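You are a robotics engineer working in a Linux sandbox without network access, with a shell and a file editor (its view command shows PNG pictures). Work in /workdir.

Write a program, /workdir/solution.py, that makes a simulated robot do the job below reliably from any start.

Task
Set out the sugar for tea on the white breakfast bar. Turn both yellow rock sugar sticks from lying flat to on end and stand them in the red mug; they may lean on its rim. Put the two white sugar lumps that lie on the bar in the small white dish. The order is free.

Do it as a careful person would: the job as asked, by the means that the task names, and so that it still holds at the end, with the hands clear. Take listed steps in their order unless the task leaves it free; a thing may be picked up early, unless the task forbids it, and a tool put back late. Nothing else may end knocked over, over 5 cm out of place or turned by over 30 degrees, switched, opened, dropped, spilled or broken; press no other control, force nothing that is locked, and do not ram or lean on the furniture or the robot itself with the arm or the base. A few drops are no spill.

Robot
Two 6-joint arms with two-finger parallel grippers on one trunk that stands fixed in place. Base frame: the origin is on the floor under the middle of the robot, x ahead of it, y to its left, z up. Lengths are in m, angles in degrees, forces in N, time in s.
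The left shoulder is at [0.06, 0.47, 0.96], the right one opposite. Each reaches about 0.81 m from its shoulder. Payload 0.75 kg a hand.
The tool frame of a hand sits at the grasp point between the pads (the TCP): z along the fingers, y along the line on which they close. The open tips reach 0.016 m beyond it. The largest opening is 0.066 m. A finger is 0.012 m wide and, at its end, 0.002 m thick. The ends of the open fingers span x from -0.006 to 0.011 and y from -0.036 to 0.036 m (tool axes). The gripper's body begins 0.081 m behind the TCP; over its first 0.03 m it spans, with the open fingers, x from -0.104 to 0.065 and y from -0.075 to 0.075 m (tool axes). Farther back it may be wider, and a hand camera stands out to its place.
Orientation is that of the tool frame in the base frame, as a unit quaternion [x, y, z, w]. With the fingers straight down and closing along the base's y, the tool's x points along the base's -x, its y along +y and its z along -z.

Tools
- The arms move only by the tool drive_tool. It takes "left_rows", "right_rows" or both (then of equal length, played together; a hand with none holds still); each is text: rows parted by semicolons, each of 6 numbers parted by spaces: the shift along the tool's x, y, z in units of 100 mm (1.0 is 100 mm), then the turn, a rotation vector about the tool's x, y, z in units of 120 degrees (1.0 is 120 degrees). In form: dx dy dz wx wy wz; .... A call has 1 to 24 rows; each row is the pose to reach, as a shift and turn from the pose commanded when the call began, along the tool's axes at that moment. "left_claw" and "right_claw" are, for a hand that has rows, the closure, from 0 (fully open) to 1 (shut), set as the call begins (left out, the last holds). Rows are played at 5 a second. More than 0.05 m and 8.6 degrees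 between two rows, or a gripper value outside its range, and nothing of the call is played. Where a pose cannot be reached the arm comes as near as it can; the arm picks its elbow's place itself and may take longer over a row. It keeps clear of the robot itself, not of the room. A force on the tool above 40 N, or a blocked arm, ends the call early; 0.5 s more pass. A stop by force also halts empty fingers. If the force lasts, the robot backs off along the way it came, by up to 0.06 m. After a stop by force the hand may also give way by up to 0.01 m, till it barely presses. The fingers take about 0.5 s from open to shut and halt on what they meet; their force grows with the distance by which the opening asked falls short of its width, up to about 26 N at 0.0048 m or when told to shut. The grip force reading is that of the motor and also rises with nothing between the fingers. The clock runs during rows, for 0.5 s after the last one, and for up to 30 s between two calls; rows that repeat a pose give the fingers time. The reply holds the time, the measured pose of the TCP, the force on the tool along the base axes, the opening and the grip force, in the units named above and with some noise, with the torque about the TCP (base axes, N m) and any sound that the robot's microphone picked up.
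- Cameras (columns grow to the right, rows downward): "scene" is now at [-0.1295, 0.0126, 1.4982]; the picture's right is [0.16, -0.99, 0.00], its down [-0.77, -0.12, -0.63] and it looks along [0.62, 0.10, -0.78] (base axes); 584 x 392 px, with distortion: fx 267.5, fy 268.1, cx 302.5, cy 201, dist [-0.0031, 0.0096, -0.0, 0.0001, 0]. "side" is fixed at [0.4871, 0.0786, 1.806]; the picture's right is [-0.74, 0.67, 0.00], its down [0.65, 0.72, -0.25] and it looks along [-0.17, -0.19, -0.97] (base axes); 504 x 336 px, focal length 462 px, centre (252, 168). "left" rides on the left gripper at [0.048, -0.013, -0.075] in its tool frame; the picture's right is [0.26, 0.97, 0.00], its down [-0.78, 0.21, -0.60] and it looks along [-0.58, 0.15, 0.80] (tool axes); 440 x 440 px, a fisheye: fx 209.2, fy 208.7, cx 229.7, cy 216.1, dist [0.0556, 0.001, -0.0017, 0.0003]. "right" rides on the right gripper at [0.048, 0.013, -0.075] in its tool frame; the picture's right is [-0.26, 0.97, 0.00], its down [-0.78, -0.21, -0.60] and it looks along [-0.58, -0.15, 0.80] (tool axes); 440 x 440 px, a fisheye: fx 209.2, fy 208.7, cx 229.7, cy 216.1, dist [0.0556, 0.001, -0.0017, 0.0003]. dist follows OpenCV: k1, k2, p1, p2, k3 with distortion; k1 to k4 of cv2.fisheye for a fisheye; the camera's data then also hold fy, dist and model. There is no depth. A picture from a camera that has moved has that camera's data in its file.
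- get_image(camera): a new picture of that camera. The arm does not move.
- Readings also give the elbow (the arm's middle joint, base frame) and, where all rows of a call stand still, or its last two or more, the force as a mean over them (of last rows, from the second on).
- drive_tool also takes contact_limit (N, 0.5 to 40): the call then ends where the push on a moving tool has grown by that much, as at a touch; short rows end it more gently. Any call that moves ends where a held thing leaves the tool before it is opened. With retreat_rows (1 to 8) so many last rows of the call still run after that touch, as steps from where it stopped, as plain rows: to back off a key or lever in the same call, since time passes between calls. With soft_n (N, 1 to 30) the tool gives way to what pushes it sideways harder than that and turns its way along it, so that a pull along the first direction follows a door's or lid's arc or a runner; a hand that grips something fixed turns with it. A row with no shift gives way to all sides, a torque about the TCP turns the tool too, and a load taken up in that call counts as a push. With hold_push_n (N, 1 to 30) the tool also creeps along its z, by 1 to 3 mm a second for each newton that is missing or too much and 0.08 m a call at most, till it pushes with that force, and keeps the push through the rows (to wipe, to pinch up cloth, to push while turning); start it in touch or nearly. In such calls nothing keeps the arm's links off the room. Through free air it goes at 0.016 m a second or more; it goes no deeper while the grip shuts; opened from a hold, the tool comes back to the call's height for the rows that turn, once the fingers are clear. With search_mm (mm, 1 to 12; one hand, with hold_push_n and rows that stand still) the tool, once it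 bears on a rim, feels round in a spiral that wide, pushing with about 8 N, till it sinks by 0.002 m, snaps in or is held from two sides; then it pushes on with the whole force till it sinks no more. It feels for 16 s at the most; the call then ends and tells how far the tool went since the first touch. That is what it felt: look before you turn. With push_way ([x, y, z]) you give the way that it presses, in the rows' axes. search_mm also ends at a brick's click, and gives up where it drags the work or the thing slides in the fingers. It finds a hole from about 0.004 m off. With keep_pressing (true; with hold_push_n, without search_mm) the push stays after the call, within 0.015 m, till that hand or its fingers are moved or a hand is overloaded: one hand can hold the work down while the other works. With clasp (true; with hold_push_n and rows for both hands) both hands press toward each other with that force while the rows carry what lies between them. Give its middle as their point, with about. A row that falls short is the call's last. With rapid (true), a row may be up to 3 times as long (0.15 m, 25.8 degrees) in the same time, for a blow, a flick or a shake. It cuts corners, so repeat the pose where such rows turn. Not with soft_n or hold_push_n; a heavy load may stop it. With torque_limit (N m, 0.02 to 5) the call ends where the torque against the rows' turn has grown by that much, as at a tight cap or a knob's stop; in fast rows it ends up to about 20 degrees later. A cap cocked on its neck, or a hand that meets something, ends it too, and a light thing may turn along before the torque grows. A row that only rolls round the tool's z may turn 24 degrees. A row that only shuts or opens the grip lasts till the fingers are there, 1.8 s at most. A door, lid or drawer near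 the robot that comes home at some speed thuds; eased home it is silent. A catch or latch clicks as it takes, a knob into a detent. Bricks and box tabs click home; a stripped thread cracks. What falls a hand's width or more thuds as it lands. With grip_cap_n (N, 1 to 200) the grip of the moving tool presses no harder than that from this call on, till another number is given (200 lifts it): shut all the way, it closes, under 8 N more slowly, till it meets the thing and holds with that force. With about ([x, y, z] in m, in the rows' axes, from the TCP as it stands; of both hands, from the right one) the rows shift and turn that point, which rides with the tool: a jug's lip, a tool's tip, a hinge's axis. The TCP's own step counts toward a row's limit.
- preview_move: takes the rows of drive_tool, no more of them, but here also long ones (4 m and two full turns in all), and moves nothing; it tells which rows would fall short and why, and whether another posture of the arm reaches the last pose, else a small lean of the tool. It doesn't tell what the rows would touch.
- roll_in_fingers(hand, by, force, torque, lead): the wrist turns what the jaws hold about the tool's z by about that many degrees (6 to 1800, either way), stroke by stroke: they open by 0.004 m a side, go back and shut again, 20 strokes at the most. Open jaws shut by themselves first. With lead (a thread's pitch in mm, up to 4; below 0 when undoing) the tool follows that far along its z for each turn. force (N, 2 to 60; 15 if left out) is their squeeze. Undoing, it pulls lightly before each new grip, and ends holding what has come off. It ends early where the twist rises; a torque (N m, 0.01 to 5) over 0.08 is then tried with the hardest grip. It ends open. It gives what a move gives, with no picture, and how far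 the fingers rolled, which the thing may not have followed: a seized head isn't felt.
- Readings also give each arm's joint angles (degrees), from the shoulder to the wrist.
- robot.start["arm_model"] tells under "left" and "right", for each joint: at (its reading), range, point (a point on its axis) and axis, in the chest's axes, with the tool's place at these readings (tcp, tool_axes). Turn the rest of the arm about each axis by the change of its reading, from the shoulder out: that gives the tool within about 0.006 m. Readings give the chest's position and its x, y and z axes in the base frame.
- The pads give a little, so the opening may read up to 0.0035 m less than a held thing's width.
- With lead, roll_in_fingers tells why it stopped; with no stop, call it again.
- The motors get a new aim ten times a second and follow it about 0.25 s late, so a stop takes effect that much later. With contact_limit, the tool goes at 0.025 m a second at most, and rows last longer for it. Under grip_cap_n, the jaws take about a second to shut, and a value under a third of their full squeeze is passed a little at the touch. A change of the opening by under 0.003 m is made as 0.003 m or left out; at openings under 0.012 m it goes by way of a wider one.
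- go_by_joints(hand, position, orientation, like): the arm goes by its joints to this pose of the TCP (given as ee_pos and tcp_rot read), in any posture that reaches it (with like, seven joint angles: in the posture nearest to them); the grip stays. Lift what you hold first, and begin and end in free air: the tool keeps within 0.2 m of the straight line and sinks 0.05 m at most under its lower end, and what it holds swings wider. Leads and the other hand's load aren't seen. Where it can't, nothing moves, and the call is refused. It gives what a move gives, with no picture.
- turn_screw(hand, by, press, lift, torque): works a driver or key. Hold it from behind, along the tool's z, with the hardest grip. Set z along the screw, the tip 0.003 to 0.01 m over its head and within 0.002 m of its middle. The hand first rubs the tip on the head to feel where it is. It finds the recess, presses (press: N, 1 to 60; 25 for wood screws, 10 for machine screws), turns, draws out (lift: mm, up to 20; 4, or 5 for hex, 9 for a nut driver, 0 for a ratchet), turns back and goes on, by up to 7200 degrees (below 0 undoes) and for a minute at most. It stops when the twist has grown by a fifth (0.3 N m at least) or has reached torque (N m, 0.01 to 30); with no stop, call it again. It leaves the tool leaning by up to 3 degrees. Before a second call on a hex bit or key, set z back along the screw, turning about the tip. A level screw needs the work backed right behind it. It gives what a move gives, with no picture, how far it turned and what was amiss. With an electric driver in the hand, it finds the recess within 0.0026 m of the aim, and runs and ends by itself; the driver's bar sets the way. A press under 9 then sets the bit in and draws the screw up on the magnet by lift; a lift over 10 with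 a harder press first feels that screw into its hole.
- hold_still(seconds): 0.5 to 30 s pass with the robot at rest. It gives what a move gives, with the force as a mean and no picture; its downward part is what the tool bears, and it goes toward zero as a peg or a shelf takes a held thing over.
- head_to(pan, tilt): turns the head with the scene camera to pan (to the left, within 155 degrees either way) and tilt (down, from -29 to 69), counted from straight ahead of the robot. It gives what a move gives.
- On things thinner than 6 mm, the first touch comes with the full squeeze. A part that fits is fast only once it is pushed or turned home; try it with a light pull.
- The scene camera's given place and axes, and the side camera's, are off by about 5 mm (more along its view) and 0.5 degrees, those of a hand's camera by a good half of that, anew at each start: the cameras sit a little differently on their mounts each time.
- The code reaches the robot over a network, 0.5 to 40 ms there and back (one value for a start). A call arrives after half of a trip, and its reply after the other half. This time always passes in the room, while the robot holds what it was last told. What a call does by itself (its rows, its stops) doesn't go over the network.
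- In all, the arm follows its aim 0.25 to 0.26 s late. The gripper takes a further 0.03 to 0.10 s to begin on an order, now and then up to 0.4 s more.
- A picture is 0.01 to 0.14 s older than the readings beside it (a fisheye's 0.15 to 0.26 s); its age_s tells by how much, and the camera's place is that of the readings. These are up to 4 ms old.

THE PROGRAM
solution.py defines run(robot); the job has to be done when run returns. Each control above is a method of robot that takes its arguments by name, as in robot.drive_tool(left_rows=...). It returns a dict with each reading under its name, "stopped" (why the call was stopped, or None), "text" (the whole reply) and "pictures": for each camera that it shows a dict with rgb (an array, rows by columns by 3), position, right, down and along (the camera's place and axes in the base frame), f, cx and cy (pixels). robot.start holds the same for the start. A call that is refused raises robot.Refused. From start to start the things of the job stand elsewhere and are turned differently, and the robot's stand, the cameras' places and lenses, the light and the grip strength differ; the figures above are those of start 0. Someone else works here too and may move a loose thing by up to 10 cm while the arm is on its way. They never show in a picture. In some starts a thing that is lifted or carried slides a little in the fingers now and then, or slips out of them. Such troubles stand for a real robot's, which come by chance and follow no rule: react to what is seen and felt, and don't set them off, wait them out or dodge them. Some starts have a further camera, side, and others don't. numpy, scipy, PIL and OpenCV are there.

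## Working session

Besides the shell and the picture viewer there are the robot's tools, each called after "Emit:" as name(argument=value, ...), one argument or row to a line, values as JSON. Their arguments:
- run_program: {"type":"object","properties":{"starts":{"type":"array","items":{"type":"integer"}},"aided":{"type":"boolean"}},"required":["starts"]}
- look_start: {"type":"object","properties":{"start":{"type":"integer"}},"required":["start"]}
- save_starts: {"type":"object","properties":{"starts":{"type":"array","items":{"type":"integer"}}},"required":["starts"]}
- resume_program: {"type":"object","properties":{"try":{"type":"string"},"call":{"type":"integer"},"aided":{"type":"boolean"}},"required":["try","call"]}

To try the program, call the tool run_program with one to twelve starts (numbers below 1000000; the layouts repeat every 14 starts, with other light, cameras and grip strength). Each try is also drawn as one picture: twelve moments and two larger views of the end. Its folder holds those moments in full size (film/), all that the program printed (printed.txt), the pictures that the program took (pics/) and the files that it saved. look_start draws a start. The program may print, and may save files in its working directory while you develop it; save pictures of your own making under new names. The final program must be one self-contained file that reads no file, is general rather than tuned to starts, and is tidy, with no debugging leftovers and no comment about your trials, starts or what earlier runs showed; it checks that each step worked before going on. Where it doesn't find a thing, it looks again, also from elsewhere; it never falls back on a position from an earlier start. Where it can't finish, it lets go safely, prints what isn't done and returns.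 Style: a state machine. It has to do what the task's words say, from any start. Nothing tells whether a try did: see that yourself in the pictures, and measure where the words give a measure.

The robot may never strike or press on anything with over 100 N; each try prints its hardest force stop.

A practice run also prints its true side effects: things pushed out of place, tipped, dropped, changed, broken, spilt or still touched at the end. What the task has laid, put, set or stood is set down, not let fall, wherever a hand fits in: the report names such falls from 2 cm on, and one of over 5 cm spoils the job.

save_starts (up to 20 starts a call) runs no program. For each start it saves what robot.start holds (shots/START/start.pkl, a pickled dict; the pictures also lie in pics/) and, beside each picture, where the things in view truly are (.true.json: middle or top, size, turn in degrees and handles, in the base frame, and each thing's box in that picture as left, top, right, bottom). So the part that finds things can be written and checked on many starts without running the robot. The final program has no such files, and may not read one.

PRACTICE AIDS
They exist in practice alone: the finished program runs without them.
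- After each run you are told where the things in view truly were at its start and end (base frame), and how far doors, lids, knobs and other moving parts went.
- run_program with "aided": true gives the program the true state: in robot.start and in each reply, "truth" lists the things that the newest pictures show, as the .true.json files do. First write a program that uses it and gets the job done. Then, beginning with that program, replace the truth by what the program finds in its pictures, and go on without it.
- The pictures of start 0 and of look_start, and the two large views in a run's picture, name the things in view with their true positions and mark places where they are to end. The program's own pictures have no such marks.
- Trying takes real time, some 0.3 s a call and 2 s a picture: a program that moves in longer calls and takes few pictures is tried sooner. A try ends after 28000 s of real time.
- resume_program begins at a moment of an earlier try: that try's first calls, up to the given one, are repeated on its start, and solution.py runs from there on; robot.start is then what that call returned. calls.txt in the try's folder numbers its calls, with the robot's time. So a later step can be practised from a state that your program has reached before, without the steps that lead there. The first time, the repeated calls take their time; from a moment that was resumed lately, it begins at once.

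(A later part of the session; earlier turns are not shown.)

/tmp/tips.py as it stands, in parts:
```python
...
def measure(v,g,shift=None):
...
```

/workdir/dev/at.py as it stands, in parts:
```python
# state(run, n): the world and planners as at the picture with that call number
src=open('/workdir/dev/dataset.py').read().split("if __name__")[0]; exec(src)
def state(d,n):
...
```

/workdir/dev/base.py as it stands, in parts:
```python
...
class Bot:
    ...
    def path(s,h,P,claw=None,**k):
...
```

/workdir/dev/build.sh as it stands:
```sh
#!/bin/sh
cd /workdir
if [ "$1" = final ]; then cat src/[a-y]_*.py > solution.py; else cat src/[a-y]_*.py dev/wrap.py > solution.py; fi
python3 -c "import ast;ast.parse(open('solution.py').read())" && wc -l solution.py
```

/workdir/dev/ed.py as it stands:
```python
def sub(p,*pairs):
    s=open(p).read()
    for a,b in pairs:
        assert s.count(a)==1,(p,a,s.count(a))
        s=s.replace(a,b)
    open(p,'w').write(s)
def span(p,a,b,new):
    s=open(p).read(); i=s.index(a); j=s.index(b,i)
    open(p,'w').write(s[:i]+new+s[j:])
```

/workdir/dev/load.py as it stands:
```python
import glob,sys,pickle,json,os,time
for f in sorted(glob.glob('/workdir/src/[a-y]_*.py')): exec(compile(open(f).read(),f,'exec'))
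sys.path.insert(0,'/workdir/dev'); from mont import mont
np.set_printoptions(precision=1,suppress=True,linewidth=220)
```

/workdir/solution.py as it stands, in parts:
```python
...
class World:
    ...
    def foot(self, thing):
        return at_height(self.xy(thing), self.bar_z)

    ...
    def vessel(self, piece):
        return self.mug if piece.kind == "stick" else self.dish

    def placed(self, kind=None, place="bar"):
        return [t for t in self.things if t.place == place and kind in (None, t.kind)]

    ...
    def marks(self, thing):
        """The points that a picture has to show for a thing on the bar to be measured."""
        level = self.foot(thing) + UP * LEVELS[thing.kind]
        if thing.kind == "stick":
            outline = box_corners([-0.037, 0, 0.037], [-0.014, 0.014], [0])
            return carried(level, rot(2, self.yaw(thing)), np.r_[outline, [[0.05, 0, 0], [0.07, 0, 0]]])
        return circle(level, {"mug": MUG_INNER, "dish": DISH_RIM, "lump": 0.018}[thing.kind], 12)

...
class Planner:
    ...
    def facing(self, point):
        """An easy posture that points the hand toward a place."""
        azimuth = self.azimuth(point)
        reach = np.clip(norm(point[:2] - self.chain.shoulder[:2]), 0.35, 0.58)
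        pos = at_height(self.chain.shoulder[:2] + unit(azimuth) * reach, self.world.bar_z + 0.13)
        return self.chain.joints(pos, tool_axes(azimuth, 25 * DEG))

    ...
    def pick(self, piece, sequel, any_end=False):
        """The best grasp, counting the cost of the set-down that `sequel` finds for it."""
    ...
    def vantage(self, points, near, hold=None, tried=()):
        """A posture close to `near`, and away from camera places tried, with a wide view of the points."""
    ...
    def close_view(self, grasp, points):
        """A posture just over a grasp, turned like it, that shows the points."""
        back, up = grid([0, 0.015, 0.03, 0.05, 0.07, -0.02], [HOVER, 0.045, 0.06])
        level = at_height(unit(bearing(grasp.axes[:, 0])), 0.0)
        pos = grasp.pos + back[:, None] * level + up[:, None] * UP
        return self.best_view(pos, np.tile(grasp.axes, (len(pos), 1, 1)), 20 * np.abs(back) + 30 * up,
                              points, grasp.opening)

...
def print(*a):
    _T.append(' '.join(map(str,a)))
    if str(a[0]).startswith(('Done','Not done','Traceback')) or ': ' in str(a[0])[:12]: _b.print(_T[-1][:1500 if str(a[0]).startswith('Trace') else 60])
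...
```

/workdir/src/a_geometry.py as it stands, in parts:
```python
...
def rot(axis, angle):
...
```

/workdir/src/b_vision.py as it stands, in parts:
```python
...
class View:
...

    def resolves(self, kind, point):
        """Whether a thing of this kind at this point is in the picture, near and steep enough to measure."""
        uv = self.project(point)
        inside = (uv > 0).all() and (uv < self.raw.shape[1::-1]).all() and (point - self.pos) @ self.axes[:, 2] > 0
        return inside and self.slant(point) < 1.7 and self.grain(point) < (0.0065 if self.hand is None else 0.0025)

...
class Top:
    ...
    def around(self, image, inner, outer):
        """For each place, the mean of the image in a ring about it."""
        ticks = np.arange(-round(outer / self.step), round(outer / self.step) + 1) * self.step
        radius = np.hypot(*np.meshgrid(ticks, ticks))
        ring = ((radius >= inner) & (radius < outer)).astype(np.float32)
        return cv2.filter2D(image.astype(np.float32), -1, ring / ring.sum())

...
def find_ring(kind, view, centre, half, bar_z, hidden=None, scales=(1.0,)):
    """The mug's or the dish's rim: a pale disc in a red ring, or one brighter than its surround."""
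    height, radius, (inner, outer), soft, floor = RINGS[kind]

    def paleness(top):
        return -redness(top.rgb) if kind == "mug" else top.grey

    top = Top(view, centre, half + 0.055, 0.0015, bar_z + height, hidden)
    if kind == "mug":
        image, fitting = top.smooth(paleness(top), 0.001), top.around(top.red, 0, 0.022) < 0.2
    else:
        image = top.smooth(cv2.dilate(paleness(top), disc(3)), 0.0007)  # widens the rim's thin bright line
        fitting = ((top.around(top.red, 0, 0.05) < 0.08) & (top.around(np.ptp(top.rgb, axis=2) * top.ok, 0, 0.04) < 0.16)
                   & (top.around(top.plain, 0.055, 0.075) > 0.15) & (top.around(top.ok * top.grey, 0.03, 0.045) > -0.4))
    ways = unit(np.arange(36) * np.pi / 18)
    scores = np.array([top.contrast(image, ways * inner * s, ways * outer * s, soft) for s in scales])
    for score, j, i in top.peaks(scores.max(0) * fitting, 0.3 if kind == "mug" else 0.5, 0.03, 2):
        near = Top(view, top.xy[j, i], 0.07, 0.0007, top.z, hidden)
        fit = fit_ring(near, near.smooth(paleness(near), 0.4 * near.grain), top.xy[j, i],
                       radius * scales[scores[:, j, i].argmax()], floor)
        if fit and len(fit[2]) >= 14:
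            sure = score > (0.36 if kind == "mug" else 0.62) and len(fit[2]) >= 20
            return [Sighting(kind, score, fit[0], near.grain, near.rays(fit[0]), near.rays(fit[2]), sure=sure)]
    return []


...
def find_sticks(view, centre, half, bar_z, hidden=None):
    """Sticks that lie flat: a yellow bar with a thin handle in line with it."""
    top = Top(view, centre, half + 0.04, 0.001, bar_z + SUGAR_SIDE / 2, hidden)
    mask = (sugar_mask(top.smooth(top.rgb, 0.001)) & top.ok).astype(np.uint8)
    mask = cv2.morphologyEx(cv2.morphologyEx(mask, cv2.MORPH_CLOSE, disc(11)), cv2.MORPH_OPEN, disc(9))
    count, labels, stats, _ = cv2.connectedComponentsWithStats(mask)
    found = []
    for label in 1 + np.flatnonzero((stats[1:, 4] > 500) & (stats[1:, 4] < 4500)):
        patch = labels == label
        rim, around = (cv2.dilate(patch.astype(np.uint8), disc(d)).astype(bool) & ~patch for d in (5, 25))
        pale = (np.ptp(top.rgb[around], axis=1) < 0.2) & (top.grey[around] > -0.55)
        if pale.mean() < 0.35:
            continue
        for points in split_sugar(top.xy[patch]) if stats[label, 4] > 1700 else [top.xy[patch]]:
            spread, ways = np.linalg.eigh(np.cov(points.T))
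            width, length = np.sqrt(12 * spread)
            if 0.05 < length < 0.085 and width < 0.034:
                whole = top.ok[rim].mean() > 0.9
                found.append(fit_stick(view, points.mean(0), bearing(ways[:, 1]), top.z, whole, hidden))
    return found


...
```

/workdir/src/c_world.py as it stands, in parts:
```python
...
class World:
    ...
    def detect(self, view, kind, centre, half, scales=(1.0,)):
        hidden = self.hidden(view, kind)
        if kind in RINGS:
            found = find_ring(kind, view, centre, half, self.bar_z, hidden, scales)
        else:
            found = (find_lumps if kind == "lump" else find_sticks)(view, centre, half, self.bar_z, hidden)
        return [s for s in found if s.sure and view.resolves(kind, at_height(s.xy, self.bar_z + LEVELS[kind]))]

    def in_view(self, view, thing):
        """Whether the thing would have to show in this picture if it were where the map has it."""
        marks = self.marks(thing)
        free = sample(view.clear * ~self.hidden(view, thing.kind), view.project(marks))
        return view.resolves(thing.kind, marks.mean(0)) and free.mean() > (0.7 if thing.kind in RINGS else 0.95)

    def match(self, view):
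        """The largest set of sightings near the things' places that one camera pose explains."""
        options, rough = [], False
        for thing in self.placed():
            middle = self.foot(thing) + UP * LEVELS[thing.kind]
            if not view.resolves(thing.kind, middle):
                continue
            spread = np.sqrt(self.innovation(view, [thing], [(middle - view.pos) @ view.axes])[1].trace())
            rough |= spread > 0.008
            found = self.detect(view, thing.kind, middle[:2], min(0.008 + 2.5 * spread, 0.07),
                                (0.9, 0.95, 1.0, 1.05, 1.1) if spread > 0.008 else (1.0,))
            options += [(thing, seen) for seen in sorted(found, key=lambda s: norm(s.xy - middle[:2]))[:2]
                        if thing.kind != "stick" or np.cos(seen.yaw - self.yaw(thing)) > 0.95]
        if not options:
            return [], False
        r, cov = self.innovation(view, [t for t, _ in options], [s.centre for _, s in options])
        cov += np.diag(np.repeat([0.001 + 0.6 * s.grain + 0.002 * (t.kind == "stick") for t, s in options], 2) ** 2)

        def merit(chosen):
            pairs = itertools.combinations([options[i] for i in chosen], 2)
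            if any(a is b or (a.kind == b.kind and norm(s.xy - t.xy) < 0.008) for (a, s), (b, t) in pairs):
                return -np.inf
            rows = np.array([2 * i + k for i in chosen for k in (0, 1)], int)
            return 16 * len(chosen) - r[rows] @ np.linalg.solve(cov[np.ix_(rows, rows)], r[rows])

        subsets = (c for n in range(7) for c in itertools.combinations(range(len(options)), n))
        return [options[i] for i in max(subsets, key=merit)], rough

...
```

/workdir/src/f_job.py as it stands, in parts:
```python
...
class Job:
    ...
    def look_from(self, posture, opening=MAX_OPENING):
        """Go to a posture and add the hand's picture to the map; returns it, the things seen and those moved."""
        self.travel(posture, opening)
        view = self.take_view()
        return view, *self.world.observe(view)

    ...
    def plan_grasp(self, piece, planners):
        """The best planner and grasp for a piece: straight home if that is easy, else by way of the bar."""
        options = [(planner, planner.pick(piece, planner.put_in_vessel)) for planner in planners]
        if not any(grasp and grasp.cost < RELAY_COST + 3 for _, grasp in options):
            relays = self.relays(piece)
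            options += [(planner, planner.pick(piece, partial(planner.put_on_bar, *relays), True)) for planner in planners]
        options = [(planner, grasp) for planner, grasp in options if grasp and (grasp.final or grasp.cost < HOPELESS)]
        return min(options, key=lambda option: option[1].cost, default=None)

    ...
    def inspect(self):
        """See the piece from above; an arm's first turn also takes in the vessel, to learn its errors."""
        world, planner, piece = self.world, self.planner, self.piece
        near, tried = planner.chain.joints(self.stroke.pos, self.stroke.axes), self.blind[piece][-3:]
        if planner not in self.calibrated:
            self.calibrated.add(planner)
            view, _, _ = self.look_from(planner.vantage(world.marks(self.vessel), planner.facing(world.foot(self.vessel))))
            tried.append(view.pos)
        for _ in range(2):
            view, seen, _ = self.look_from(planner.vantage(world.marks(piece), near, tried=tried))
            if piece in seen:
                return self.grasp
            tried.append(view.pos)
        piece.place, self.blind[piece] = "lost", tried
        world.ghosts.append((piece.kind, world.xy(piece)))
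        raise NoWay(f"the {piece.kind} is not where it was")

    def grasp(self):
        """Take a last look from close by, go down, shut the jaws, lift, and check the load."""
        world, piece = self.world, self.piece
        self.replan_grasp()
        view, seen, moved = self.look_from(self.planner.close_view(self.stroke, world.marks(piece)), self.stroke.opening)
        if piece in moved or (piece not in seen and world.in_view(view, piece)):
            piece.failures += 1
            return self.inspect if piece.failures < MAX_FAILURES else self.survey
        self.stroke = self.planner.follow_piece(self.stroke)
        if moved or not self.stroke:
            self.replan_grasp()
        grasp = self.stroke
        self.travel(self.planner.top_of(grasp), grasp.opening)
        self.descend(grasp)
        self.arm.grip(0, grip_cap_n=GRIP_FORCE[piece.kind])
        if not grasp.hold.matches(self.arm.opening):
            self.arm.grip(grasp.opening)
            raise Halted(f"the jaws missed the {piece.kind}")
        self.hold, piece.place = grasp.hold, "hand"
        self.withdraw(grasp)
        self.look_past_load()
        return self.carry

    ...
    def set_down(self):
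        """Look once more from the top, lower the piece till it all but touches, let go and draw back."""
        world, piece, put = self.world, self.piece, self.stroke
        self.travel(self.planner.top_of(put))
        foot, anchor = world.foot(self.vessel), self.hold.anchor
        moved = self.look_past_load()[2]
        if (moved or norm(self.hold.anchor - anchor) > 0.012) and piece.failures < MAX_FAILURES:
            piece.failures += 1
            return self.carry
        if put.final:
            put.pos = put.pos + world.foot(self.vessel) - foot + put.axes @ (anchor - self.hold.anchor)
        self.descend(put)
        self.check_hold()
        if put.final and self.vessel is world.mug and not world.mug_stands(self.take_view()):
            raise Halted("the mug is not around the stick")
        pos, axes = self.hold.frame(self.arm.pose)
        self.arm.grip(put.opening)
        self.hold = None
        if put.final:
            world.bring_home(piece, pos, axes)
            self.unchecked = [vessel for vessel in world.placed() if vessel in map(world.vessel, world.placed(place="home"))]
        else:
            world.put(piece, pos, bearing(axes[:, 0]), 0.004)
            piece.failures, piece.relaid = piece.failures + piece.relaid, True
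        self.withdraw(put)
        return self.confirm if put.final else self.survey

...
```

```bash
cd /workdir; cp -r src old/src_021; cat > /tmp/e.py <<'EOF'
import sys; sys.path.insert(0,'/workdir/dev')
from ed import *
sub('/workdir/src/b_vision.py',
("""        fitting = ((top.around(top.red, 0, 0.05) < 0.08) & (top.around(np.ptp(top.rgb, axis=2) * top.ok, 0, 0.04) < 0.16)
                   & (top.around(top.plain, 0.055, 0.075) > 0.15) & (top.around(top.ok * top.grey, 0.03, 0.045) > -0.4))
""","""        colour, shade = np.ptp(top.rgb, axis=2) * top.ok, top.grey * top.ok
        fitting = ((top.around(top.red, 0, 0.05) < 0.08) & (top.around(colour, 0, 0.04) < 0.16)
                   & (top.around(top.plain, 0.055, 0.075) > 0.15) & (top.around(shade, 0.03, 0.045) > -0.4))
"""))
sub('/workdir/src/f_job.py',
("""            options += [(planner, planner.pick(piece, partial(planner.put_on_bar, *relays), True)) for planner in planners]
""","""            for planner in planners:
                options.append((planner, planner.pick(piece, partial(planner.put_on_bar, *relays), any_end=True)))
"""),
("""            view, _, _ = self.look_from(planner.vantage(world.marks(self.vessel), planner.facing(world.foot(self.vessel))))
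            tried.append(view.pos)
""","""            posture = planner.vantage(world.marks(self.vessel), planner.facing(world.foot(self.vessel)))
            tried.append(self.look_from(posture)[0].pos)
"""),
("""        view, seen, moved = self.look_from(self.planner.close_view(self.stroke, world.marks(piece)), self.stroke.opening)
""","""        posture = self.planner.close_view(self.stroke, world.marks(piece))
        view, seen, moved = self.look_from(posture, self.stroke.opening)
"""),
("""            self.unchecked = [vessel for vessel in world.placed() if vessel in map(world.vessel, world.placed(place="home"))]
""","""            filled = [world.vessel(other) for other in world.placed(place="home")]
            self.unchecked = [vessel for vessel in world.placed() if vessel in filled]
"""))
EOF
python3 /tmp/e.py; dev/build.sh final; python3 - <<'EOF'
import ast,re,collections
s=open('/workdir/solution.py').read()
t=ast.parse(s)
names=collections.Counter(re.findall(r'[A-Za-z_][A-Za-z_0-9]*',s))
defs=set()
for n in ast.walk(t):
    if isinstance(n,(ast.FunctionDef,ast.ClassDef)): defs.add(n.name)
    if isinstance(n,ast.Name) and isinstance(n.ctx,ast.Store): defs.add(n.id)
    if isinstance(n,ast.Attribute) and isinstance(n.ctx,ast.Store): defs.add(n.attr)
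    if isinstance(n,ast.alias): defs.add(n.asname or n.name)
print([d for d in defs if names[d]<2])
# unused locals / params
for f in ast.walk(t):
    if isinstance(f,ast.FunctionDef):
        st={n.id for n in ast.walk(f) if isinstance(n,ast.Name) and isinstance(n.ctx,ast.Store)}|{a.arg for a in f.args.args}
        ld={n.id for n in ast.walk(f) if isinstance(n,ast.Name) and isinstance(n.ctx,ast.Load)}
        u=st-ld-{'_','self'}
        if u: print(f.name,u)
print([ (i+1,len(l)) for i,l in enumerate(s.split('\n')) if len(l)>120])
EOF
grep -n "tool_axes(" solution.py | head -20; grep -n "# ---" -B3 solution.py | head -60
```

```text
2063 solution.py
[]
find_sticks {'count'}
resolves {'kind'}
[]
85:def tool_axes(heading, tilt, side=0.0):
734:            read = model.joints(middle, tool_axes(0, 0))
1386:    axes = tool_axes(turn, tilt)
1428:        return self.chain.joints(pos, tool_axes(azimuth, 25 * DEG))
1501:            level = (tool_axes(0, tilt) @ hold.axes)[:, 2, 2]
1507:        axes, spot = tool_axes(azimuth + swing * DEG, tilt), apply(rot(2, azimuth), spots[spot])
1799:        goal = arm.chain.joints(PARK * [1, np.sign(arm.chain.shoulder[1]), 1], tool_axes(0, 20 * DEG))
34-FINGERTIPS = np.array([0.0035, 0, TIP_Z])
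35-
36-
37:# ---------------------------------------------------------------- geometry
--
167-        _, wrist, pos, _ = self.frames(q)
168-        return ((wrist + pos) / 2 - self.shoulder)[:2] @ unit(self.sign * q[0])
169-
170:# ---------------------------------------------------------------- pictures
--
675-    return pos if (np.abs(misfit(pos, *edge)[:-3]) < 3).sum() >= 35 else None
676-
677-
678:# ---------------------------------------------------------------- the map
--
1072-        free = sample(view.clear, uv) > 0.5
1073-        return (sample(redness(view.rgb), uv) > 0.15)[free].sum() >= 0.6 * free.sum()
1074-
1075:# ---------------------------------------------------------------- the arms
--
1235-    def grip(self, opening, **options):
1236-        self.play([self.command] * 5, **self.claw(opening), **options)
1237-
1238:# ---------------------------------------------------------------- planning
--
1688-            raise NoWay("no free path")
1689-        return paths[k]
1690-
1691:# ---------------------------------------------------------------- the job
--
1730-                break
1731-        self.finish()
1732-
1733:    # ------------------------------------------------------------ looking
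--
1768-        self.world.put(self.piece, self.hold.frame(self.arm.pose)[0])
1769-        self.hold, self.piece.place = None, "lost"
1770-
1771:    # ------------------------------------------------------------ moving
--
1811-    def nearest(self, point):
1812-        return min(self.planners, key=lambda planner: norm((planner.chain.shoulder - point)[:2]))
1813-
1814:    # ------------------------------------------------------------ planning
--
1849-            raise NoWay(f"no place for the {self.piece.kind}")
1850-        self.stroke = put
1851-
1852:    # ------------------------------------------------------------ states
--
2032-            self.let_down()
2033-        return self.carry if self.hold else self.begin if self.world.outline is None else self.survey
2034-
2035:    # ------------------------------------------------------------ the end
```

```bash
cd /workdir; grep -n "resolves(" src/*.py dev/*.py | cut -c1-170; grep -n "tool_axes(.*,.*,.*)" dev/*.py | head -3; cat > /tmp/e.py <<'EOF'
import sys; sys.path.insert(0,'/workdir/dev')
from ed import *
sub('/workdir/src/a_geometry.py',
('''def tool_axes(heading, tilt, side=0.0):
    """Fingers down, camera facing `heading`; then tipped forward by `tilt` and aside by `side`."""
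    return rot(2, heading) @ rot(0, side) @ rot(1, np.pi - np.asarray(tilt))
''','''def tool_axes(heading, tilt):
    """Fingers down and camera facing `heading`, then tipped forward by `tilt`."""
    return rot(2, heading) @ rot(1, np.pi - np.asarray(tilt))
'''))
sub('/workdir/src/b_vision.py',
('''    def resolves(self, kind, point):
        """Whether a thing of this kind at this point is in the picture, near and steep enough to measure."""
''','''    def resolves(self, point):
        """Whether a thing at this point is in the picture, near and steep enough to measure."""
'''),
("count, labels, stats, _ = cv2","_, labels, stats, _ = cv2"))
sub('/workdir/src/c_world.py',
("view.resolves(kind, at_height","view.resolves(at_height"),
("view.resolves(thing.kind, marks.mean(0))","view.resolves(marks.mean(0))"),
("view.resolves(thing.kind, middle)","view.resolves(middle)"))
import glob
fs=sorted(glob.glob('/workdir/src/[a-y]_*.py'))
for i,f in enumerate(fs):
    s=open(f).read().strip('\n')+'\n'
    if i: s='\n\n'+s
    open(f,'w').write(s)
EOF
python3 /tmp/e.py; dev/build.sh; grep -n "^# ---" -B3 solution.py | head -40; OMP_NUM_THREADS=1 python3 dev/t_plan2.py 0 | cut -c1-120
```

```text
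src/b_vision.py:98:    def resolves(self, kind, point):
src/c_world.py:246:        return [s for s in found if s.sure and view.resolves(kind, at_height(s.xy, self.bar_z + LEVELS[kind]))]
src/c_world.py:252:        return view.resolves(thing.kind, marks.mean(0)) and free.mean() > (0.7 if thing.kind in RINGS else 0.95)
src/c_world.py:259:            if not view.resolves(thing.kind, middle):
dev/dataset.py:50:            if not v.resolves(kind,at_height(xy,W.bar_z+LEVELS[kind])): continue
dev/t_detect.py:26:                f=[s for s in W.detect(v,kind,xy,0.02) if norm(s.xy-xy)<0.018] if v.resolves(kind,p) else []
dev/t_lump.py:12:            if not v.resolves('lump',p): continue
dev/t_ring.py:18:    if not v.resolves('mug',at_height(T[0],0.98)): continue
dev/exp4.py:20:    for h,y in (('left',1),('right',-1)): jm(A[h],[0.25,0.5*y,1.15],tool_axes(0,0),rest=0)
dev/exp4.py:27:        az=bearing(W.xy(t)-a.chain.shoulder[:2]); R=tool_axes(az+wrap(W.yaw(t)-az,np.pi/2),0)
dev/exp4.py:36:        R=tool_axes(az,tilt*DEG); p=W.foot(W.dish)+UP*(DISH_FLOOR+0.0075+0.003)+at_height(unit(az)*0.011,0)-R@[PAD_X,0,TIP_Z-0.0055]
2130 solution.py
34-FINGERTIPS = np.array([0.0035, 0, TIP_Z])
35-
36-
37:# ---------------------------------------------------------------- geometry
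--
168-        return ((wrist + pos) / 2 - self.shoulder)[:2] @ unit(self.sign * q[0])
169-
170-
171:# ---------------------------------------------------------------- pictures
--
676-    return pos if (np.abs(misfit(pos, *edge)[:-3]) < 3).sum() >= 35 else None
677-
678-
679:# ---------------------------------------------------------------- the map
--
1074-        return (sample(redness(view.rgb), uv) > 0.15)[free].sum() >= 0.6 * free.sum()
1075-
1076-
1077:# ---------------------------------------------------------------- the arms
--
1238-        self.play([self.command] * 5, **self.claw(opening), **options)
1239-
1240-
1241:# ---------------------------------------------------------------- planning
--
1692-        return paths[k]
1693-
1694-
1695:# ---------------------------------------------------------------- the job
--
2067-    Job(robot).run()
2068-
2069-
2070:# ---- development only
start 0 mug [ 48.7 -23.9] dish [49.1  9.1]
   lump [40.5 -7.8] 27 left True cost 1.2 (put 0.2) pick tilt 30 q [57, 43, 56, 4, 51, -8] | put tilt 20 q [41, 36, 65, 
   lump [39.5  2.3] 10 left True cost 1.0 (put 0.5) pick tilt 20 q [50, 32, 74, 12, 58, -35] | put tilt 10 q [41, 38, 60
   stick [ 42.2 -16. ] -180 right True cost 1.5 (put 1.2) pick tilt 30 q [59, 10, 113, -36, 47, -98] | put tilt 60 q [45
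   stick [ 39.8 -11.5] -1 right True cost 2.9 (put 1.2) pick tilt  0 q [41, 41, 55, 0, 84, 42] | put tilt 90 q [2, 22, 1
```

```bash
cd /workdir; sed -i 's/v.resolves(kind,/v.resolves(/; s/v.resolves(.lump.,/v.resolves(/; s/v.resolves(.mug.,/v.resolves(/' dev/*.py
```

```text
(no output)
```

Emit:
run_program(
  starts=[407,408,409,411,412,413,414,415,416,417,418,421],
  aided=true,
)

```text
start 407: the program ran to its end; ended at 361 s after 183 calls; force stops 0; side effects: none; picture: runs/022_start407/film.png
truly, at the start (base frame, m): rock sugar stick middle [0.497, -0.132, 0.903], turned -88.0 degrees; mug top [0.675, -0.133, 0.901], turned -105.0 degrees; rock sugar stick middle [0.504, -0.022, 0.903], turned 94.0 degrees; sugar lump middle [0.453, 0.141, 0.902], turned 79.0 degrees; ground walnut dish middle [0.697, 0.087, 0.911], turned -6.0 degrees; sugar lump middle [0.475, 0.06, 0.902], turned 172.0 degrees; mug middle [0.67, -0.151, 0.938], turned -105.0 degrees
truly, at the end (base frame, m): rock sugar stick middle [0.684, -0.123, 0.97], turned 104.0 degrees; mug top [0.675, -0.133, 0.901], turned -105.0 degrees; rock sugar stick middle [0.665, -0.149, 0.97], turned 119.0 degrees; sugar lump middle [0.714, 0.078, 0.906], turned 60.0 degrees; ground walnut dish middle [0.697, 0.089, 0.911], turned -7.0 degrees; sugar lump middle [0.688, 0.093, 0.906], turned 149.0 degrees
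Done: both sticks stand in the mug and both lumps lie in the

start 408: the program ran to its end; ended at 445 s after 242 calls; force stops 0; side effects: none; picture: runs/022_start408/film.png
truly, at the start (base frame, m): rock sugar stick middle [0.484, -0.156, 0.903], turned 171.0 degrees; mug top [0.622, -0.146, 0.901], turned -101.0 degrees; rock sugar stick middle [0.38, -0.104, 0.903], turned -106.0 degrees; sugar lump middle [0.528, -0.14, 0.902], turned -124.0 degrees; ground walnut dish middle [0.583, 0.048, 0.911], turned -134.0 degrees; sugar lump middle [0.39, 0.115, 0.902], turned 122.0 degrees; mug middle [0.619, -0.164, 0.938], turned -101.0 degrees
truly, at the end (base frame, m): rock sugar stick middle [0.612, -0.142, 0.97], turned 87.0 degrees; mug top [0.622, -0.146, 0.901], turned -101.0 degrees; rock sugar stick middle [0.634, -0.15, 0.97], turned 64.0 degrees; sugar lump middle [0.595, 0.061, 0.906], turned -41.0 degrees; ground walnut dish middle [0.583, 0.048, 0.911], turned -133.0 degrees; sugar lump middle [0.597, 0.037, 0.906], turned 148.0 degrees
grasp: stopped in row 8 (right hand): the held thing left th
grasp: stopped in row 6 (right hand): the held thing left th
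set_down: something is in the way
set_down: something is in the way
set_down: something is in the way
Done: both sticks stand in the mug and both lumps lie in the

start 409: the program ran to its end; ended at 366 s after 207 calls; force stops 0; side effects: none; picture: runs/022_start409/film.png
truly, at the start (base frame, m): rock sugar stick middle [0.483, -0.229, 0.903], turned 159.0 degrees; mug top [0.594, -0.219, 0.901], turned 78.0 degrees; rock sugar stick middle [0.39, -0.193, 0.903], turned 8.0 degrees; sugar lump middle [0.439, 0.073, 0.902], turned -174.0 degrees; ground walnut dish middle [0.573, 0.048, 0.911], turned 101.0 degrees; sugar lump middle [0.46, 0.005, 0.902], turned -82.0 degrees; mug middle [0.598, -0.201, 0.938], turned 78.0 degrees
truly, at the end (base frame, m): rock sugar stick middle [0.595, -0.23, 0.97], turned 85.0 degrees; mug top [0.594, -0.219, 0.901], turned 78.0 degrees; rock sugar stick middle [0.605, -0.208, 0.97], turned 83.0 degrees; sugar lump middle [0.563, 0.052, 0.906], turned -130.0 degrees; ground walnut dish middle [0.571, 0.048, 0.911], turned 101.0 degrees; sugar lump middle [0.584, 0.04, 0.906], turned -44.0 degrees
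carry: stopped in row 7 (right hand): the held thing left th
Done: both sticks stand in the mug and both lumps lie in the

start 411: the program ran to its end; ended at 251 s after 147 calls; force stops 0; side effects: none; picture: runs/022_start411/film.png
truly, at the start (base frame, m): rock sugar stick middle [0.406, -0.197, 0.903], turned -106.0 degrees; mug top [0.47, -0.305, 0.901], turned -40.0 degrees; rock sugar stick middle [0.284, -0.224, 0.903], turned 3.0 degrees; sugar lump middle [0.367, -0.027, 0.902], turned 175.0 degrees; ground walnut dish middle [0.575, -0.084, 0.911], turned 15.0 degrees; sugar lump middle [0.355, -0.098, 0.902], turned -44.0 degrees; mug middle [0.484, -0.317, 0.938], turned -40.0 degrees
truly, at the end (base frame, m): rock sugar stick middle [0.469, -0.316, 0.97], turned 126.0 degrees; mug top [0.47, -0.305, 0.901], turned -40.0 degrees; rock sugar stick middle [0.474, -0.29, 0.97], turned 97.0 degrees; sugar lump middle [0.569, -0.087, 0.906], turned 126.0 degrees; ground walnut dish middle [0.575, -0.084, 0.911], turned 15.0 degrees; sugar lump middle [0.591, -0.073, 0.906], turned -54.0 degrees; mug middle [0.484, -0.317, 0.938], turned -40.0 degrees
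Done: both sticks stand in the mug and both lumps lie in the

start 412: the program ran to its end; ended at 265 s after 159 calls; force stops 0; side effects: none; picture: runs/022_start412/film.png
truly, at the start (base frame, m): rock sugar stick middle [0.354, -0.272, 0.903], turned 65.0 degrees; mug top [0.523, -0.334, 0.901], turned 141.0 degrees; rock sugar stick middle [0.472, -0.102, 0.903], turned 64.0 degrees; sugar lump middle [0.378, -0.175, 0.902], turned 141.0 degrees; ground walnut dish middle [0.47, -0.004, 0.911], turned -90.0 degrees; sugar lump middle [0.387, -0.008, 0.902], turned -1.0 degrees; mug middle [0.508, -0.322, 0.938], turned 141.0 degrees
truly, at the end (base frame, m): rock sugar stick middle [0.53, -0.319, 0.97], turned 56.0 degrees; mug top [0.523, -0.334, 0.901], turned 141.0 degrees; rock sugar stick middle [0.521, -0.354, 0.97], turned 151.0 degrees; sugar lump middle [0.462, -0.01, 0.906], turned 133.0 degrees; ground walnut dish middle [0.47, -0.004, 0.911], turned -90.0 degrees; sugar lump middle [0.479, 0.009, 0.906], turned 46.0 degrees; mug middle [0.508, -0.323, 0.938], turned 141.0 degrees
Done: both sticks stand in the mug and both lumps lie in the

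start 413: the program ran to its end; ended at 371 s after 214 calls; force stops 0; side effects: none; picture: runs/022_start413/film.png
truly, at the start (base frame, m): rock sugar stick middle [0.449, -0.174, 0.903], turned -96.0 degrees; rock sugar stick middle [0.543, -0.107, 0.903], turned 105.0 degrees; sugar lump middle [0.415, 0.11, 0.902], turned -163.0 degrees; ground walnut dish middle [0.529, 0.016, 0.911], turned 62.0 degrees; sugar lump middle [0.465, 0.114, 0.902], turned -115.0 degrees; mug middle [0.509, -0.279, 0.938], turned -94.0 degrees
truly, at the end (base frame, m): rock sugar stick middle [0.521, -0.263, 0.97], turned 148.0 degrees; mug top [0.505, -0.26, 0.901], turned -91.0 degrees; rock sugar stick middle [0.488, -0.268, 0.97], turned 94.0 degrees; sugar lump middle [0.543, 0.004, 0.906], turned -133.0 degrees; ground walnut dish middle [0.529, 0.016, 0.911], turned 62.0 degrees; sugar lump middle [0.522, 0.022, 0.906], turned -134.0 degrees; mug middle [0.505, -0.279, 0.938], turned -91.0 degrees
Done: both sticks stand in the mug and both lumps lie in the

start 414: the program ran to its end; ended at 256 s after 148 calls; force stops 0; side effects: none; picture: runs/022_start414/film.png
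truly, at the start (base frame, m): rock sugar stick middle [0.416, -0.25, 0.903], turned 107.0 degrees; mug top [0.481, -0.346, 0.901], turned -153.0 degrees; rock sugar stick middle [0.389, -0.176, 0.903], turned -90.0 degrees; sugar lump middle [0.272, -0.072, 0.902], turned -61.0 degrees; ground walnut dish middle [0.499, -0.025, 0.911], turned -110.0 degrees; sugar lump middle [0.356, -0.138, 0.902], turned 39.0 degrees; mug middle [0.464, -0.355, 0.938], turned -153.0 degrees
truly, at the end (base frame, m): rock sugar stick middle [0.493, -0.359, 0.97], turned 77.0 degrees; mug top [0.481, -0.346, 0.901], turned -153.0 degrees; rock sugar stick middle [0.475, -0.332, 0.97], turned 76.0 degrees; sugar lump middle [0.508, -0.014, 0.906], turned -48.0 degrees; ground walnut dish middle [0.499, -0.025, 0.911], turned -110.0 degrees; sugar lump middle [0.493, -0.032, 0.906], turned 46.0 degrees; mug middle [0.464, -0.355, 0.938], turned -153.0 degrees
Done: both sticks stand in the mug and both lumps lie in the

start 415: the program ran to its end; ended at 310 s after 181 calls; force stops 0; side effects: none; picture: runs/022_start415/film.png
truly, at the start (base frame, m): rock sugar stick middle [0.512, -0.275, 0.903], turned -95.0 degrees; mug top [0.709, -0.117, 0.901], turned 59.0 degrees; rock sugar stick middle [0.458, -0.18, 0.903], turned 85.0 degrees; sugar lump middle [0.38, 0.028, 0.902], turned 39.0 degrees; ground walnut dish middle [0.55, 0.101, 0.911], turned -110.0 degrees; sugar lump middle [0.463, 0.185, 0.902], turned -142.0 degrees; mug middle [0.719, -0.101, 0.938], turned 59.0 degrees
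truly, at the end (base frame, m): rock sugar stick middle [0.69, -0.112, 0.97], turned 97.0 degrees; mug top [0.708, -0.117, 0.901], turned 59.0 degrees; rock sugar stick middle [0.72, -0.126, 0.97], turned 133.0 degrees; sugar lump middle [0.564, 0.09, 0.906], turned 52.0 degrees; ground walnut dish middle [0.55, 0.101, 0.911], turned -110.0 degrees; sugar lump middle [0.543, 0.102, 0.906], turned -97.0 degrees
grasp: stopped in row 6 (right hand): the held thing left th
Done: both sticks stand in the mug and both lumps lie in the

start 416: the program ran to its end; ended at 368 s after 197 calls; force stops 0; side effects: none; picture: runs/022_start416/film.png
truly, at the start (base frame, m): rock sugar stick middle [0.439, -0.16, 0.903], turned -90.0 degrees; mug top [0.517, -0.256, 0.901], turned 145.0 degrees; rock sugar stick middle [0.455, -0.107, 0.903], turned 69.0 degrees; sugar lump middle [0.511, -0.048, 0.902], turned 72.0 degrees; ground walnut dish middle [0.615, -0.063, 0.911], turned 89.0 degrees; sugar lump middle [0.477, 0.134, 0.902], turned 8.0 degrees; mug middle [0.502, -0.245, 0.938], turned 145.0 degrees
truly, at the end (base frame, m): rock sugar stick middle [0.534, -0.258, 0.97], turned 145.0 degrees; mug top [0.517, -0.256, 0.901], turned 145.0 degrees; rock sugar stick middle [0.506, -0.248, 0.97], turned 65.0 degrees; sugar lump middle [0.628, -0.054, 0.906], turned 36.0 degrees; ground walnut dish middle [0.615, -0.063, 0.911], turned 89.0 degrees; sugar lump middle [0.607, -0.069, 0.906], turned 41.0 degrees; mug middle [0.502, -0.245, 0.938], turned 145.0 degrees
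Done: both sticks stand in the mug and both lumps lie in the

start 417: the program ran to its end; ended at 276 s after 163 calls; force stops 0; side effects: none; picture: runs/022_start417/film.png
truly, at the start (base frame, m): rock sugar stick middle [0.396, -0.281, 0.903], turned 168.0 degrees; mug top [0.563, -0.344, 0.901], turned -2.0 degrees; rock sugar stick middle [0.424, -0.139, 0.903], turned -117.0 degrees; sugar lump middle [0.459, -0.016, 0.902], turned 130.0 degrees; ground walnut dish middle [0.415, 0.104, 0.911], turned 117.0 degrees; sugar lump middle [0.388, -0.013, 0.902], turned -109.0 degrees; mug middle [0.582, -0.345, 0.938], turned -2.0 degrees
truly, at the end (base frame, m): rock sugar stick middle [0.574, -0.355, 0.97], turned 72.0 degrees; mug top [0.563, -0.344, 0.901], turned -2.0 degrees; rock sugar stick middle [0.551, -0.334, 0.97], turned 72.0 degrees; sugar lump middle [0.422, 0.096, 0.906], turned 130.0 degrees; ground walnut dish middle [0.415, 0.104, 0.911], turned 117.0 degrees; sugar lump middle [0.406, 0.111, 0.906], turned -138.0 degrees; mug middle [0.582, -0.345, 0.938], turned -2.0 degrees
Done: both sticks stand in the mug and both lumps lie in the

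start 418: the program ran to its end; ended at 305 s after 171 calls; force stops 0; side effects: none; picture: runs/022_start418/film.png
truly, at the start (base frame, m): rock sugar stick middle [0.444, -0.046, 0.903], turned -95.0 degrees; mug top [0.638, -0.012, 0.901], turned -60.0 degrees; rock sugar stick middle [0.41, 0.068, 0.903], turned -54.0 degrees; sugar lump middle [0.5, 0.15, 0.902], turned -64.0 degrees; ground walnut dish middle [0.587, 0.127, 0.911], turned -93.0 degrees; sugar lump middle [0.382, 0.175, 0.902], turned -106.0 degrees; mug middle [0.647, -0.028, 0.938], turned -60.0 degrees
truly, at the end (base frame, m): rock sugar stick middle [0.643, 0.0, 0.97], turned 113.0 degrees; mug top [0.638, -0.012, 0.901], turned -60.0 degrees; rock sugar stick middle [0.63, -0.022, 0.97], turned 66.0 degrees; sugar lump middle [0.578, 0.132, 0.906], turned -32.0 degrees; ground walnut dish middle [0.587, 0.127, 0.911], turned -93.0 degrees; sugar lump middle [0.602, 0.117, 0.906], turned -123.0 degrees
Done: both sticks stand in the mug and both lumps lie in the

start 421: the program ran to its end; ended at 522 s after 270 calls; force stops 10, the hardest at 40 N; side effects: none; picture: runs/022_start421/film.png
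truly, at the start (base frame, m): rock sugar stick middle [0.497, -0.132, 0.903], turned -88.0 degrees; mug top [0.675, -0.133, 0.901], turned -105.0 degrees; rock sugar stick middle [0.504, -0.022, 0.903], turned 94.0 degrees; sugar lump middle [0.453, 0.141, 0.902], turned 79.0 degrees; ground walnut dish middle [0.697, 0.087, 0.911], turned -6.0 degrees; sugar lump middle [0.475, 0.06, 0.902], turned 172.0 degrees
truly, at the end (base frame, m): rock sugar stick middle [0.689, -0.138, 0.97], turned 132.0 degrees; mug top [0.675, -0.133, 0.901], turned -105.0 degrees; rock sugar stick middle [0.659, -0.137, 0.97], turned 112.0 degrees; sugar lump middle [0.631, 0.135, 0.903], turned 67.0 degrees; ground walnut dish middle [0.697, 0.087, 0.911], turned -6.0 degrees; sugar lump middle [0.709, 0.076, 0.906], turned 149.0 degrees
set_down: stopped in row 6 (left hand): the force on the too
carry: stopped in row 4 (left hand): the force on the tool p
carry: stopped in row 4 (left hand): the force on the tool p
carry: stopped in row 4 (left hand): the force on the tool p
carry: stopped in row 3 (left hand): the force on the tool p
carry: stopped in row 15 (left hand): the force on the tool 
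carry: stopped in row 3 (left hand): the force on the tool p
carry: stopped in row 4 (left hand): the force on the tool p
set_down: stopped in row 3 (left hand): the force on the too
set_down: stopped in row 3 (left hand): the force on the too
survey: no free path
survey: no free path
survey: no free path
survey: no free path
survey: no free path
survey: no free path
survey: no free path
survey: no free path
survey: no free path
survey: no free path
survey: no free path
survey: no free path
survey: no free path
survey: no free path
survey: no free path
survey: no free path
survey: no free path
survey: no free path
survey: no free path
survey: no free path
survey: no free path
survey: no free path
survey: no free path
survey: no free path
survey: no free path
survey: no free path
survey: no free path
survey: no free path
survey: no free path
survey: no free path
survey: no free path
survey: no free path
survey: no free path
survey: no free path
Not done: a lump was not seen in the dish.
```

```bash
cd /workdir; head -150 runs/022_start421/trace.txt | cut -c1-260; cat dev/steps.py dev/pics.py dev/at.py
```

```text
 5 surv h mdllss 2.3 [('mug', [685, -133]), ('dish', [704, 89]), ('lump', [458, 143]), ('lump', [480, 62]), ('stick', [542, -130]), ('stick', [475, -23])]
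 plan 2 ('left', 10.2, True) 3.3s
 plan 3 ('left', 10.3, True) 3.5s
 plan 4 ('right', 1.7, True) 1.3s
 plan 5 ('right', 9.2, False) 2.0s
[5 t=7] inspect right 4
 7 insp r m----- 5.3 
 10 insp r --llss 5.1 
 12 gras r ---ls- 2.0 
 19 down c1.6  tilt 25 left [-1.  -0.4 -2.4] lag [ 1 -2  1] side 2
 24 gras r ---lH- 0.2 
 28 carr r m--lH- 2.9 
   holds []
 31 set_ r ----H- 0.0 
 42 down c1.4  tilt 65 left [ 0.4  0.1 -0.6] lag [ 7 -6  4  1  3  0  0  0 -2] side 2
[46 t=87] confirm right 4
 48 conf r m---H- 0.8 
   holds [[21, 0, 6, -8]]
 plan 2 ('left', 7.5, True) 1.2s
 plan 3 ('left', 7.5, True) 1.3s
 plan 5 ('right', 8.9, False) 3.3s
[50 t=96] inspect left 2
 52 insp l -d--H- 6.1 
 54 insp l --llHs 4.4 
 56 gras l --llH- 1.5 
 63 down c9.9  tilt 20 left [ 0.   0.2 -1.5] lag [1 1 1] side 1
 68 gras l --HlH- 0.1 
 71 carr l -dH-H- 0.5 
 75 set_ l --H-H- 0.0 
   !! call 76 drive_tool STOPPED stopped in row 6 (left hand): the force on the tool passed its limit at 40 N (the readings are from after the stop); the commanded pose is now the measured one | 
set_down: stopped in row 6 (left hand): the force on the tool passed its limit at 40 N (the readings are from after the stop); the commanded pose is now the measured one
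[77 t=146] recover left 2
   !! call 79 drive_tool STOPPED stopped in row 4 (left hand): the force on the tool passed its limit at 40 N (the readings are from after the stop); the commanded pose is now the measured one | 
carry: stopped in row 4 (left hand): the force on the tool passed its limit at 40 N (the readings are from after the stop); the commanded pose is now the measured one
[80 t=150] recover left 2
   !! call 81 drive_tool STOPPED stopped in row 4 (left hand): the force on the tool passed its limit at 40 N (the readings are from after the stop); the commanded pose is now the measured one | 
carry: stopped in row 4 (left hand): the force on the tool passed its limit at 40 N (the readings are from after the stop); the commanded pose is now the measured one
[82 t=152] recover left 2
   !! call 83 drive_tool STOPPED stopped in row 4 (left hand): the force on the tool passed its limit at 40 N (the readings are from after the stop); the commanded pose is now the measured one | 
carry: stopped in row 4 (left hand): the force on the tool passed its limit at 40 N (the readings are from after the stop); the commanded pose is now the measured one
[84 t=154] recover left 2
   !! call 85 drive_tool STOPPED stopped in row 3 (left hand): the force on the tool passed its limit at 40 N (the readings are from after the stop); the commanded pose is now the measured one | 
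carry: stopped in row 3 (left hand): the force on the tool passed its limit at 40 N (the readings are from after the stop); the commanded pose is now the measured one
[86 t=157] recover left 2
   !! call 87 drive_tool STOPPED stopped in row 15 (left hand): the force on the tool passed its limit at 40 N (the readings are from after the stop); the commanded pose is now the measured one | 
carry: stopped in row 15 (left hand): the force on the tool passed its limit at 40 N (the readings are from after the stop); the commanded pose is now the measured one
[88 t=161] recover left 2
   !! call 89 drive_tool STOPPED stopped in row 3 (left hand): the force on the tool passed its limit at 40 N (the readings are from after the stop); the commanded pose is now the measured one | 
carry: stopped in row 3 (left hand): the force on the tool passed its limit at 40 N (the readings are from after the stop); the commanded pose is now the measured one
[90 t=163] recover left 2
   !! call 91 drive_tool STOPPED stopped in row 4 (left hand): the force on the tool passed its limit at 40 N (the readings are from after the stop); the commanded pose is now the measured one | 
carry: stopped in row 4 (left hand): the force on the tool passed its limit at 40 N (the readings are from after the stop); the commanded pose is now the measured one
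[92 t=165] recover left 2
   !! call 93 drive_tool STOPPED stopped in row 3 (left hand): the force on the tool passed its limit at 40 N (the readings are from after the stop); the commanded pose is now the measured one | 
set_down: stopped in row 3 (left hand): the force on the tool passed its limit at 40 N (the readings are from after the stop); the commanded pose is now the measured one
[94 t=168] recover left 2
   !! call 95 drive_tool STOPPED stopped in row 3 (left hand): the force on the tool passed its limit at 40 N (the readings are from after the stop); the commanded pose is now the measured one | 
set_down: stopped in row 3 (left hand): the force on the tool passed its limit at 40 N (the readings are from after the stop); the commanded pose is now the measured one
[96 t=172] recover left 2
[96 t=172] let_down left 2
   !! call 116 ["left hand out of reach, approached as far as the arm can: row 1 (row 1: the arm can't take that pose from this posture; short by 0.003 m and 1.0 degrees)"]
   !! call 118 ["left hand out of reach, approached as far as the arm can: row 21 (row 21: the arm can't take that pose from this posture; short by 0.004 m and 1.0 degrees)"]
   !! call 121 ["left hand out of reach, approached as far as the arm can: row 1 (row 1: the arm can't take that pose from this posture; short by 0.009 m and 4.0 degrees)"]
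   !! call 128 ['left hand out of reach, approached as far as the arm can: row 10 (row 10: joint 4 at its end (1 is at the shoulder); short by 0.005 m and 1.0 degrees)']
survey: no free path
[129 t=264] recover left 2
   !! call 130 ['left hand out of reach, approached as far as the arm can: row 4 (row 4: joint 4 at its end (1 is at the shoulder); short by 0.01 m and 0.0 degrees)']
survey: no free path
[131 t=266] recover left 2
survey: no free path
[132 t=268] recover left 2
survey: no free path
[133 t=269] recover left 2
survey: no free path
[134 t=270] recover left 2
survey: no free path
[135 t=272] recover left 2
survey: no free path
[136 t=274] recover left 2
survey: no free path
[137 t=275] recover left 2
survey: no free path
[138 t=277] recover left 2
survey: no free path
[139 t=278] recover left 2
survey: no free path
[140 t=280] recover left 2
survey: no free path
[141 t=281] recover left 2
survey: no free path
[142 t=283] recover left 2
survey: no free path
[143 t=284] recover left 2
survey: no free path
[144 t=286] recover left 2
survey: no free path
[145 t=287] recover left 2
survey: no free path
[146 t=289] recover left 2
survey: no free path
[147 t=290] recover left 2
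survey: no free path
[148 t=292] recover left 2
survey: no free path
[149 t=294] recover left 2
survey: no free path
[150 t=295] recover left 2
survey: no free path
[151 t=297] recover left 2
survey: no free path
[152 t=298] recover left 2
survey: no free path
[153 t=300] recover left 2
survey: no free path
[154 t=302] recover left 2
survey: no free path
[155 t=303] recover left 2
survey: no free path
[156 t=305] recover left 2
survey: no free path
[157 t=307] recover left 2
survey: no free path
[158 t=309] recover left 2
survey: no free path
[159 t=310] recover left 2
survey: no free path
[160 t=312] recover left 2
survey: no free path
[161 t=314] recover left 2
survey: no free path
[162 t=316] recover left 2
survey: no free path
[163 t=317] recover left 2
 167 surv h mdllHs 1.1 [('lump', [629, 132])]
 plan 3 ('left', 9.5, True) 2.5s
 plan 5 ('right', 8.9, False) 1.9s
[167 t=327] inspect left 3
 169 insp l ---lHs 1.1 
 171 gras l ---lHs 0.4 
 175 down c9.8  tilt 20 left [0.7 0.2 0.5] lag [ 1 -1  0] side 1
 180 gras l ---HHs 1.0 
 183 carr l -d-HH- 1.1 
 187 set_ l ---HH- 0.0 
 191 down c9.2  tilt 55 left [-0.5 -0.1 -0.7] lag [1 0 3] side 1
[194 t=381] confirm left 3
 197 conf l -dlHH- 0.5 
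   holds [[11, -11]]
 plan 5 ('right', 8.8, False) 1.9s
[200 t=396] inspect right 5
 202 insp r ---HHs 1.8 
# usage: steps.py run first last : readings, true pose and modelled clearance call by call
exec(open('/workdir/dev/load.py').read())
d=sys.argv[1]; a0,a1=int(sys.argv[2]),int(sys.argv[3])
log=pickle.load(open(d+'/log.pkl','rb')); start=log[0][2]
W=World({h:Chain(start['arm_model'][h],start['chest position']) for h in HANDS})
class R: pass
R.start=start
arms={h:Arm(R,W,h) for h in HANDS}; n=0; note=None
for name,k,r in log:
    if name=='note':
        note=k; W.x=k['x'].copy()
        for t,(pl,rest) in zip(W.things,k['things']): t.place,t.rest=pl,rest
        continue
    if name=='start': continue
    n+=1
    if name=='get_image': continue
    for a in arms.values(): a.take(r)
    if a0<=n<=a1:
        h=note['hand']; a=arms[h]; pl=Planner(W,a); pos,ax=a.pose
        balls=hand_balls(a.opening); P=carried(pos,ax,balls[:,:3]); gaps={t.kind+str(i):round(float((pl.distance_to(t,P)-balls[:,3]).min()*1000),1) for i,t in enumerate(W.things) if t in W.obstacles()}
        rows=k.get(h+'_rows','').split(';')
        print(n,'t%.1f'%r['time'],'tip',(pos+ax@FINGERTIPS)*1000,'row',(ax@np.array(rows[-1].split()[:3],float))*100 if rows[0] else name,'F',r[h+'_contact_force'],'open %.1f'%(a.opening*1000),'q',a.read/DEG,{k:g for k,g in gaps.items() if g<15})
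# usage: pics.py run n1 n2 ... : hand pictures by the trace's call number, with the planned fingertips and map drawn in
src=open('/workdir/dev/dataset.py').read().split("if __name__")[0]; exec(src)
from PIL import Image
want=list(map(int,sys.argv[2:])); ims=[]
for W,v,k,nxt,truth,way,arms in views_of(sys.argv[1]):
    if k["n"]-(1 if v.hand and k["hold"] and k["n"] not in want else 0)*-1 not in want or not v.hand: continue
    W.x=nxt['x'].copy(); W.set_camera(v,W.x); im=v.raw.copy()
    if not v.hand: im=cv2.resize(im,(440,295)); im=np.vstack([im,np.zeros((145,440,3),np.uint8)])
    else:
        def dots(P,c):
            for p in v.project(P): cv2.circle(im,tuple(np.round(p*8).astype(int).tolist()),8,c,-1,cv2.LINE_AA,3)
        if not os.environ.get('RAW'):
          for t in W.placed(): dots(W.marks(t),(0,200,0))
          for t in W.placed(place='home'): dots(W.stick_points(t) if t.kind=='stick' else W.middle(t)[None],(0,0,255))
          if k['hold']: dots(carried(*k['pose'],carried(*(nxt['hold'] or k['hold'])[:2],SUGAR_BOX['lump' if k['piece']<4 else 'stick'])),(0,200,255))
    cv2.putText(im,'%d %s'%(k['n'],k['state']),(4,14),0,0.5,(0,255,0),1,cv2.LINE_AA); ims.append(im)
c=min(3,len(ims)); ims+=[ims[0]*0]*(-len(ims)%c)
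Image.fromarray(np.vstack([np.hstack(ims[i:i+c]) for i in range(0,len(ims),c)])).save('/tmp/m.png')
# state(run, n): the world and planners as at the picture with that call number
src=open('/workdir/dev/dataset.py').read().split("if __name__")[0]; exec(src)
def state(d,n):
    for W,v,k,nxt,truth,way,arms in views_of(d):
        if W.outline is None and v.hand is None: W.outline=find_bar(v,WORK_CENTRE,WORK_HALF+0.1,W.bar_z)
        if k['n']>=n: break
    W.x=nxt['x'].copy(); W.set_camera(v,W.x)
    T=[true_xy(e)[1] for e in truth if kind_of(e)=='mug']
    if T: W.handle_doubt=1.0*(np.abs(wrap(HANDLE_WAYS-T[0]))>15*DEG)
    hold=k['hold'] and Hold(W.things[k['piece']],*(nxt['hold'] or k['hold']))
    return W,{h:Planner(W,a) for h,a in arms.items()},hold,v,k,truth
def show(W,put):
    if not put: return 'none'
    p,a=put.hold.frame((put.pos,put.axes)); foot=W.foot(W.vessel(put.hold.piece)); end=put.pos+put.axes@put.hold.anchor-foot
    return 'cost %.1f spot %s entry %s tilt %.0f heading %.0f lean %.0f'%(put.cost,end[:2]*1000,(end+put.entry)[:2]*1000,np.arccos(-put.axes[2,2])/DEG,bearing(put.axes[:2,2])/DEG,np.arccos(min(abs(a[2,0]),1))/DEG)
```

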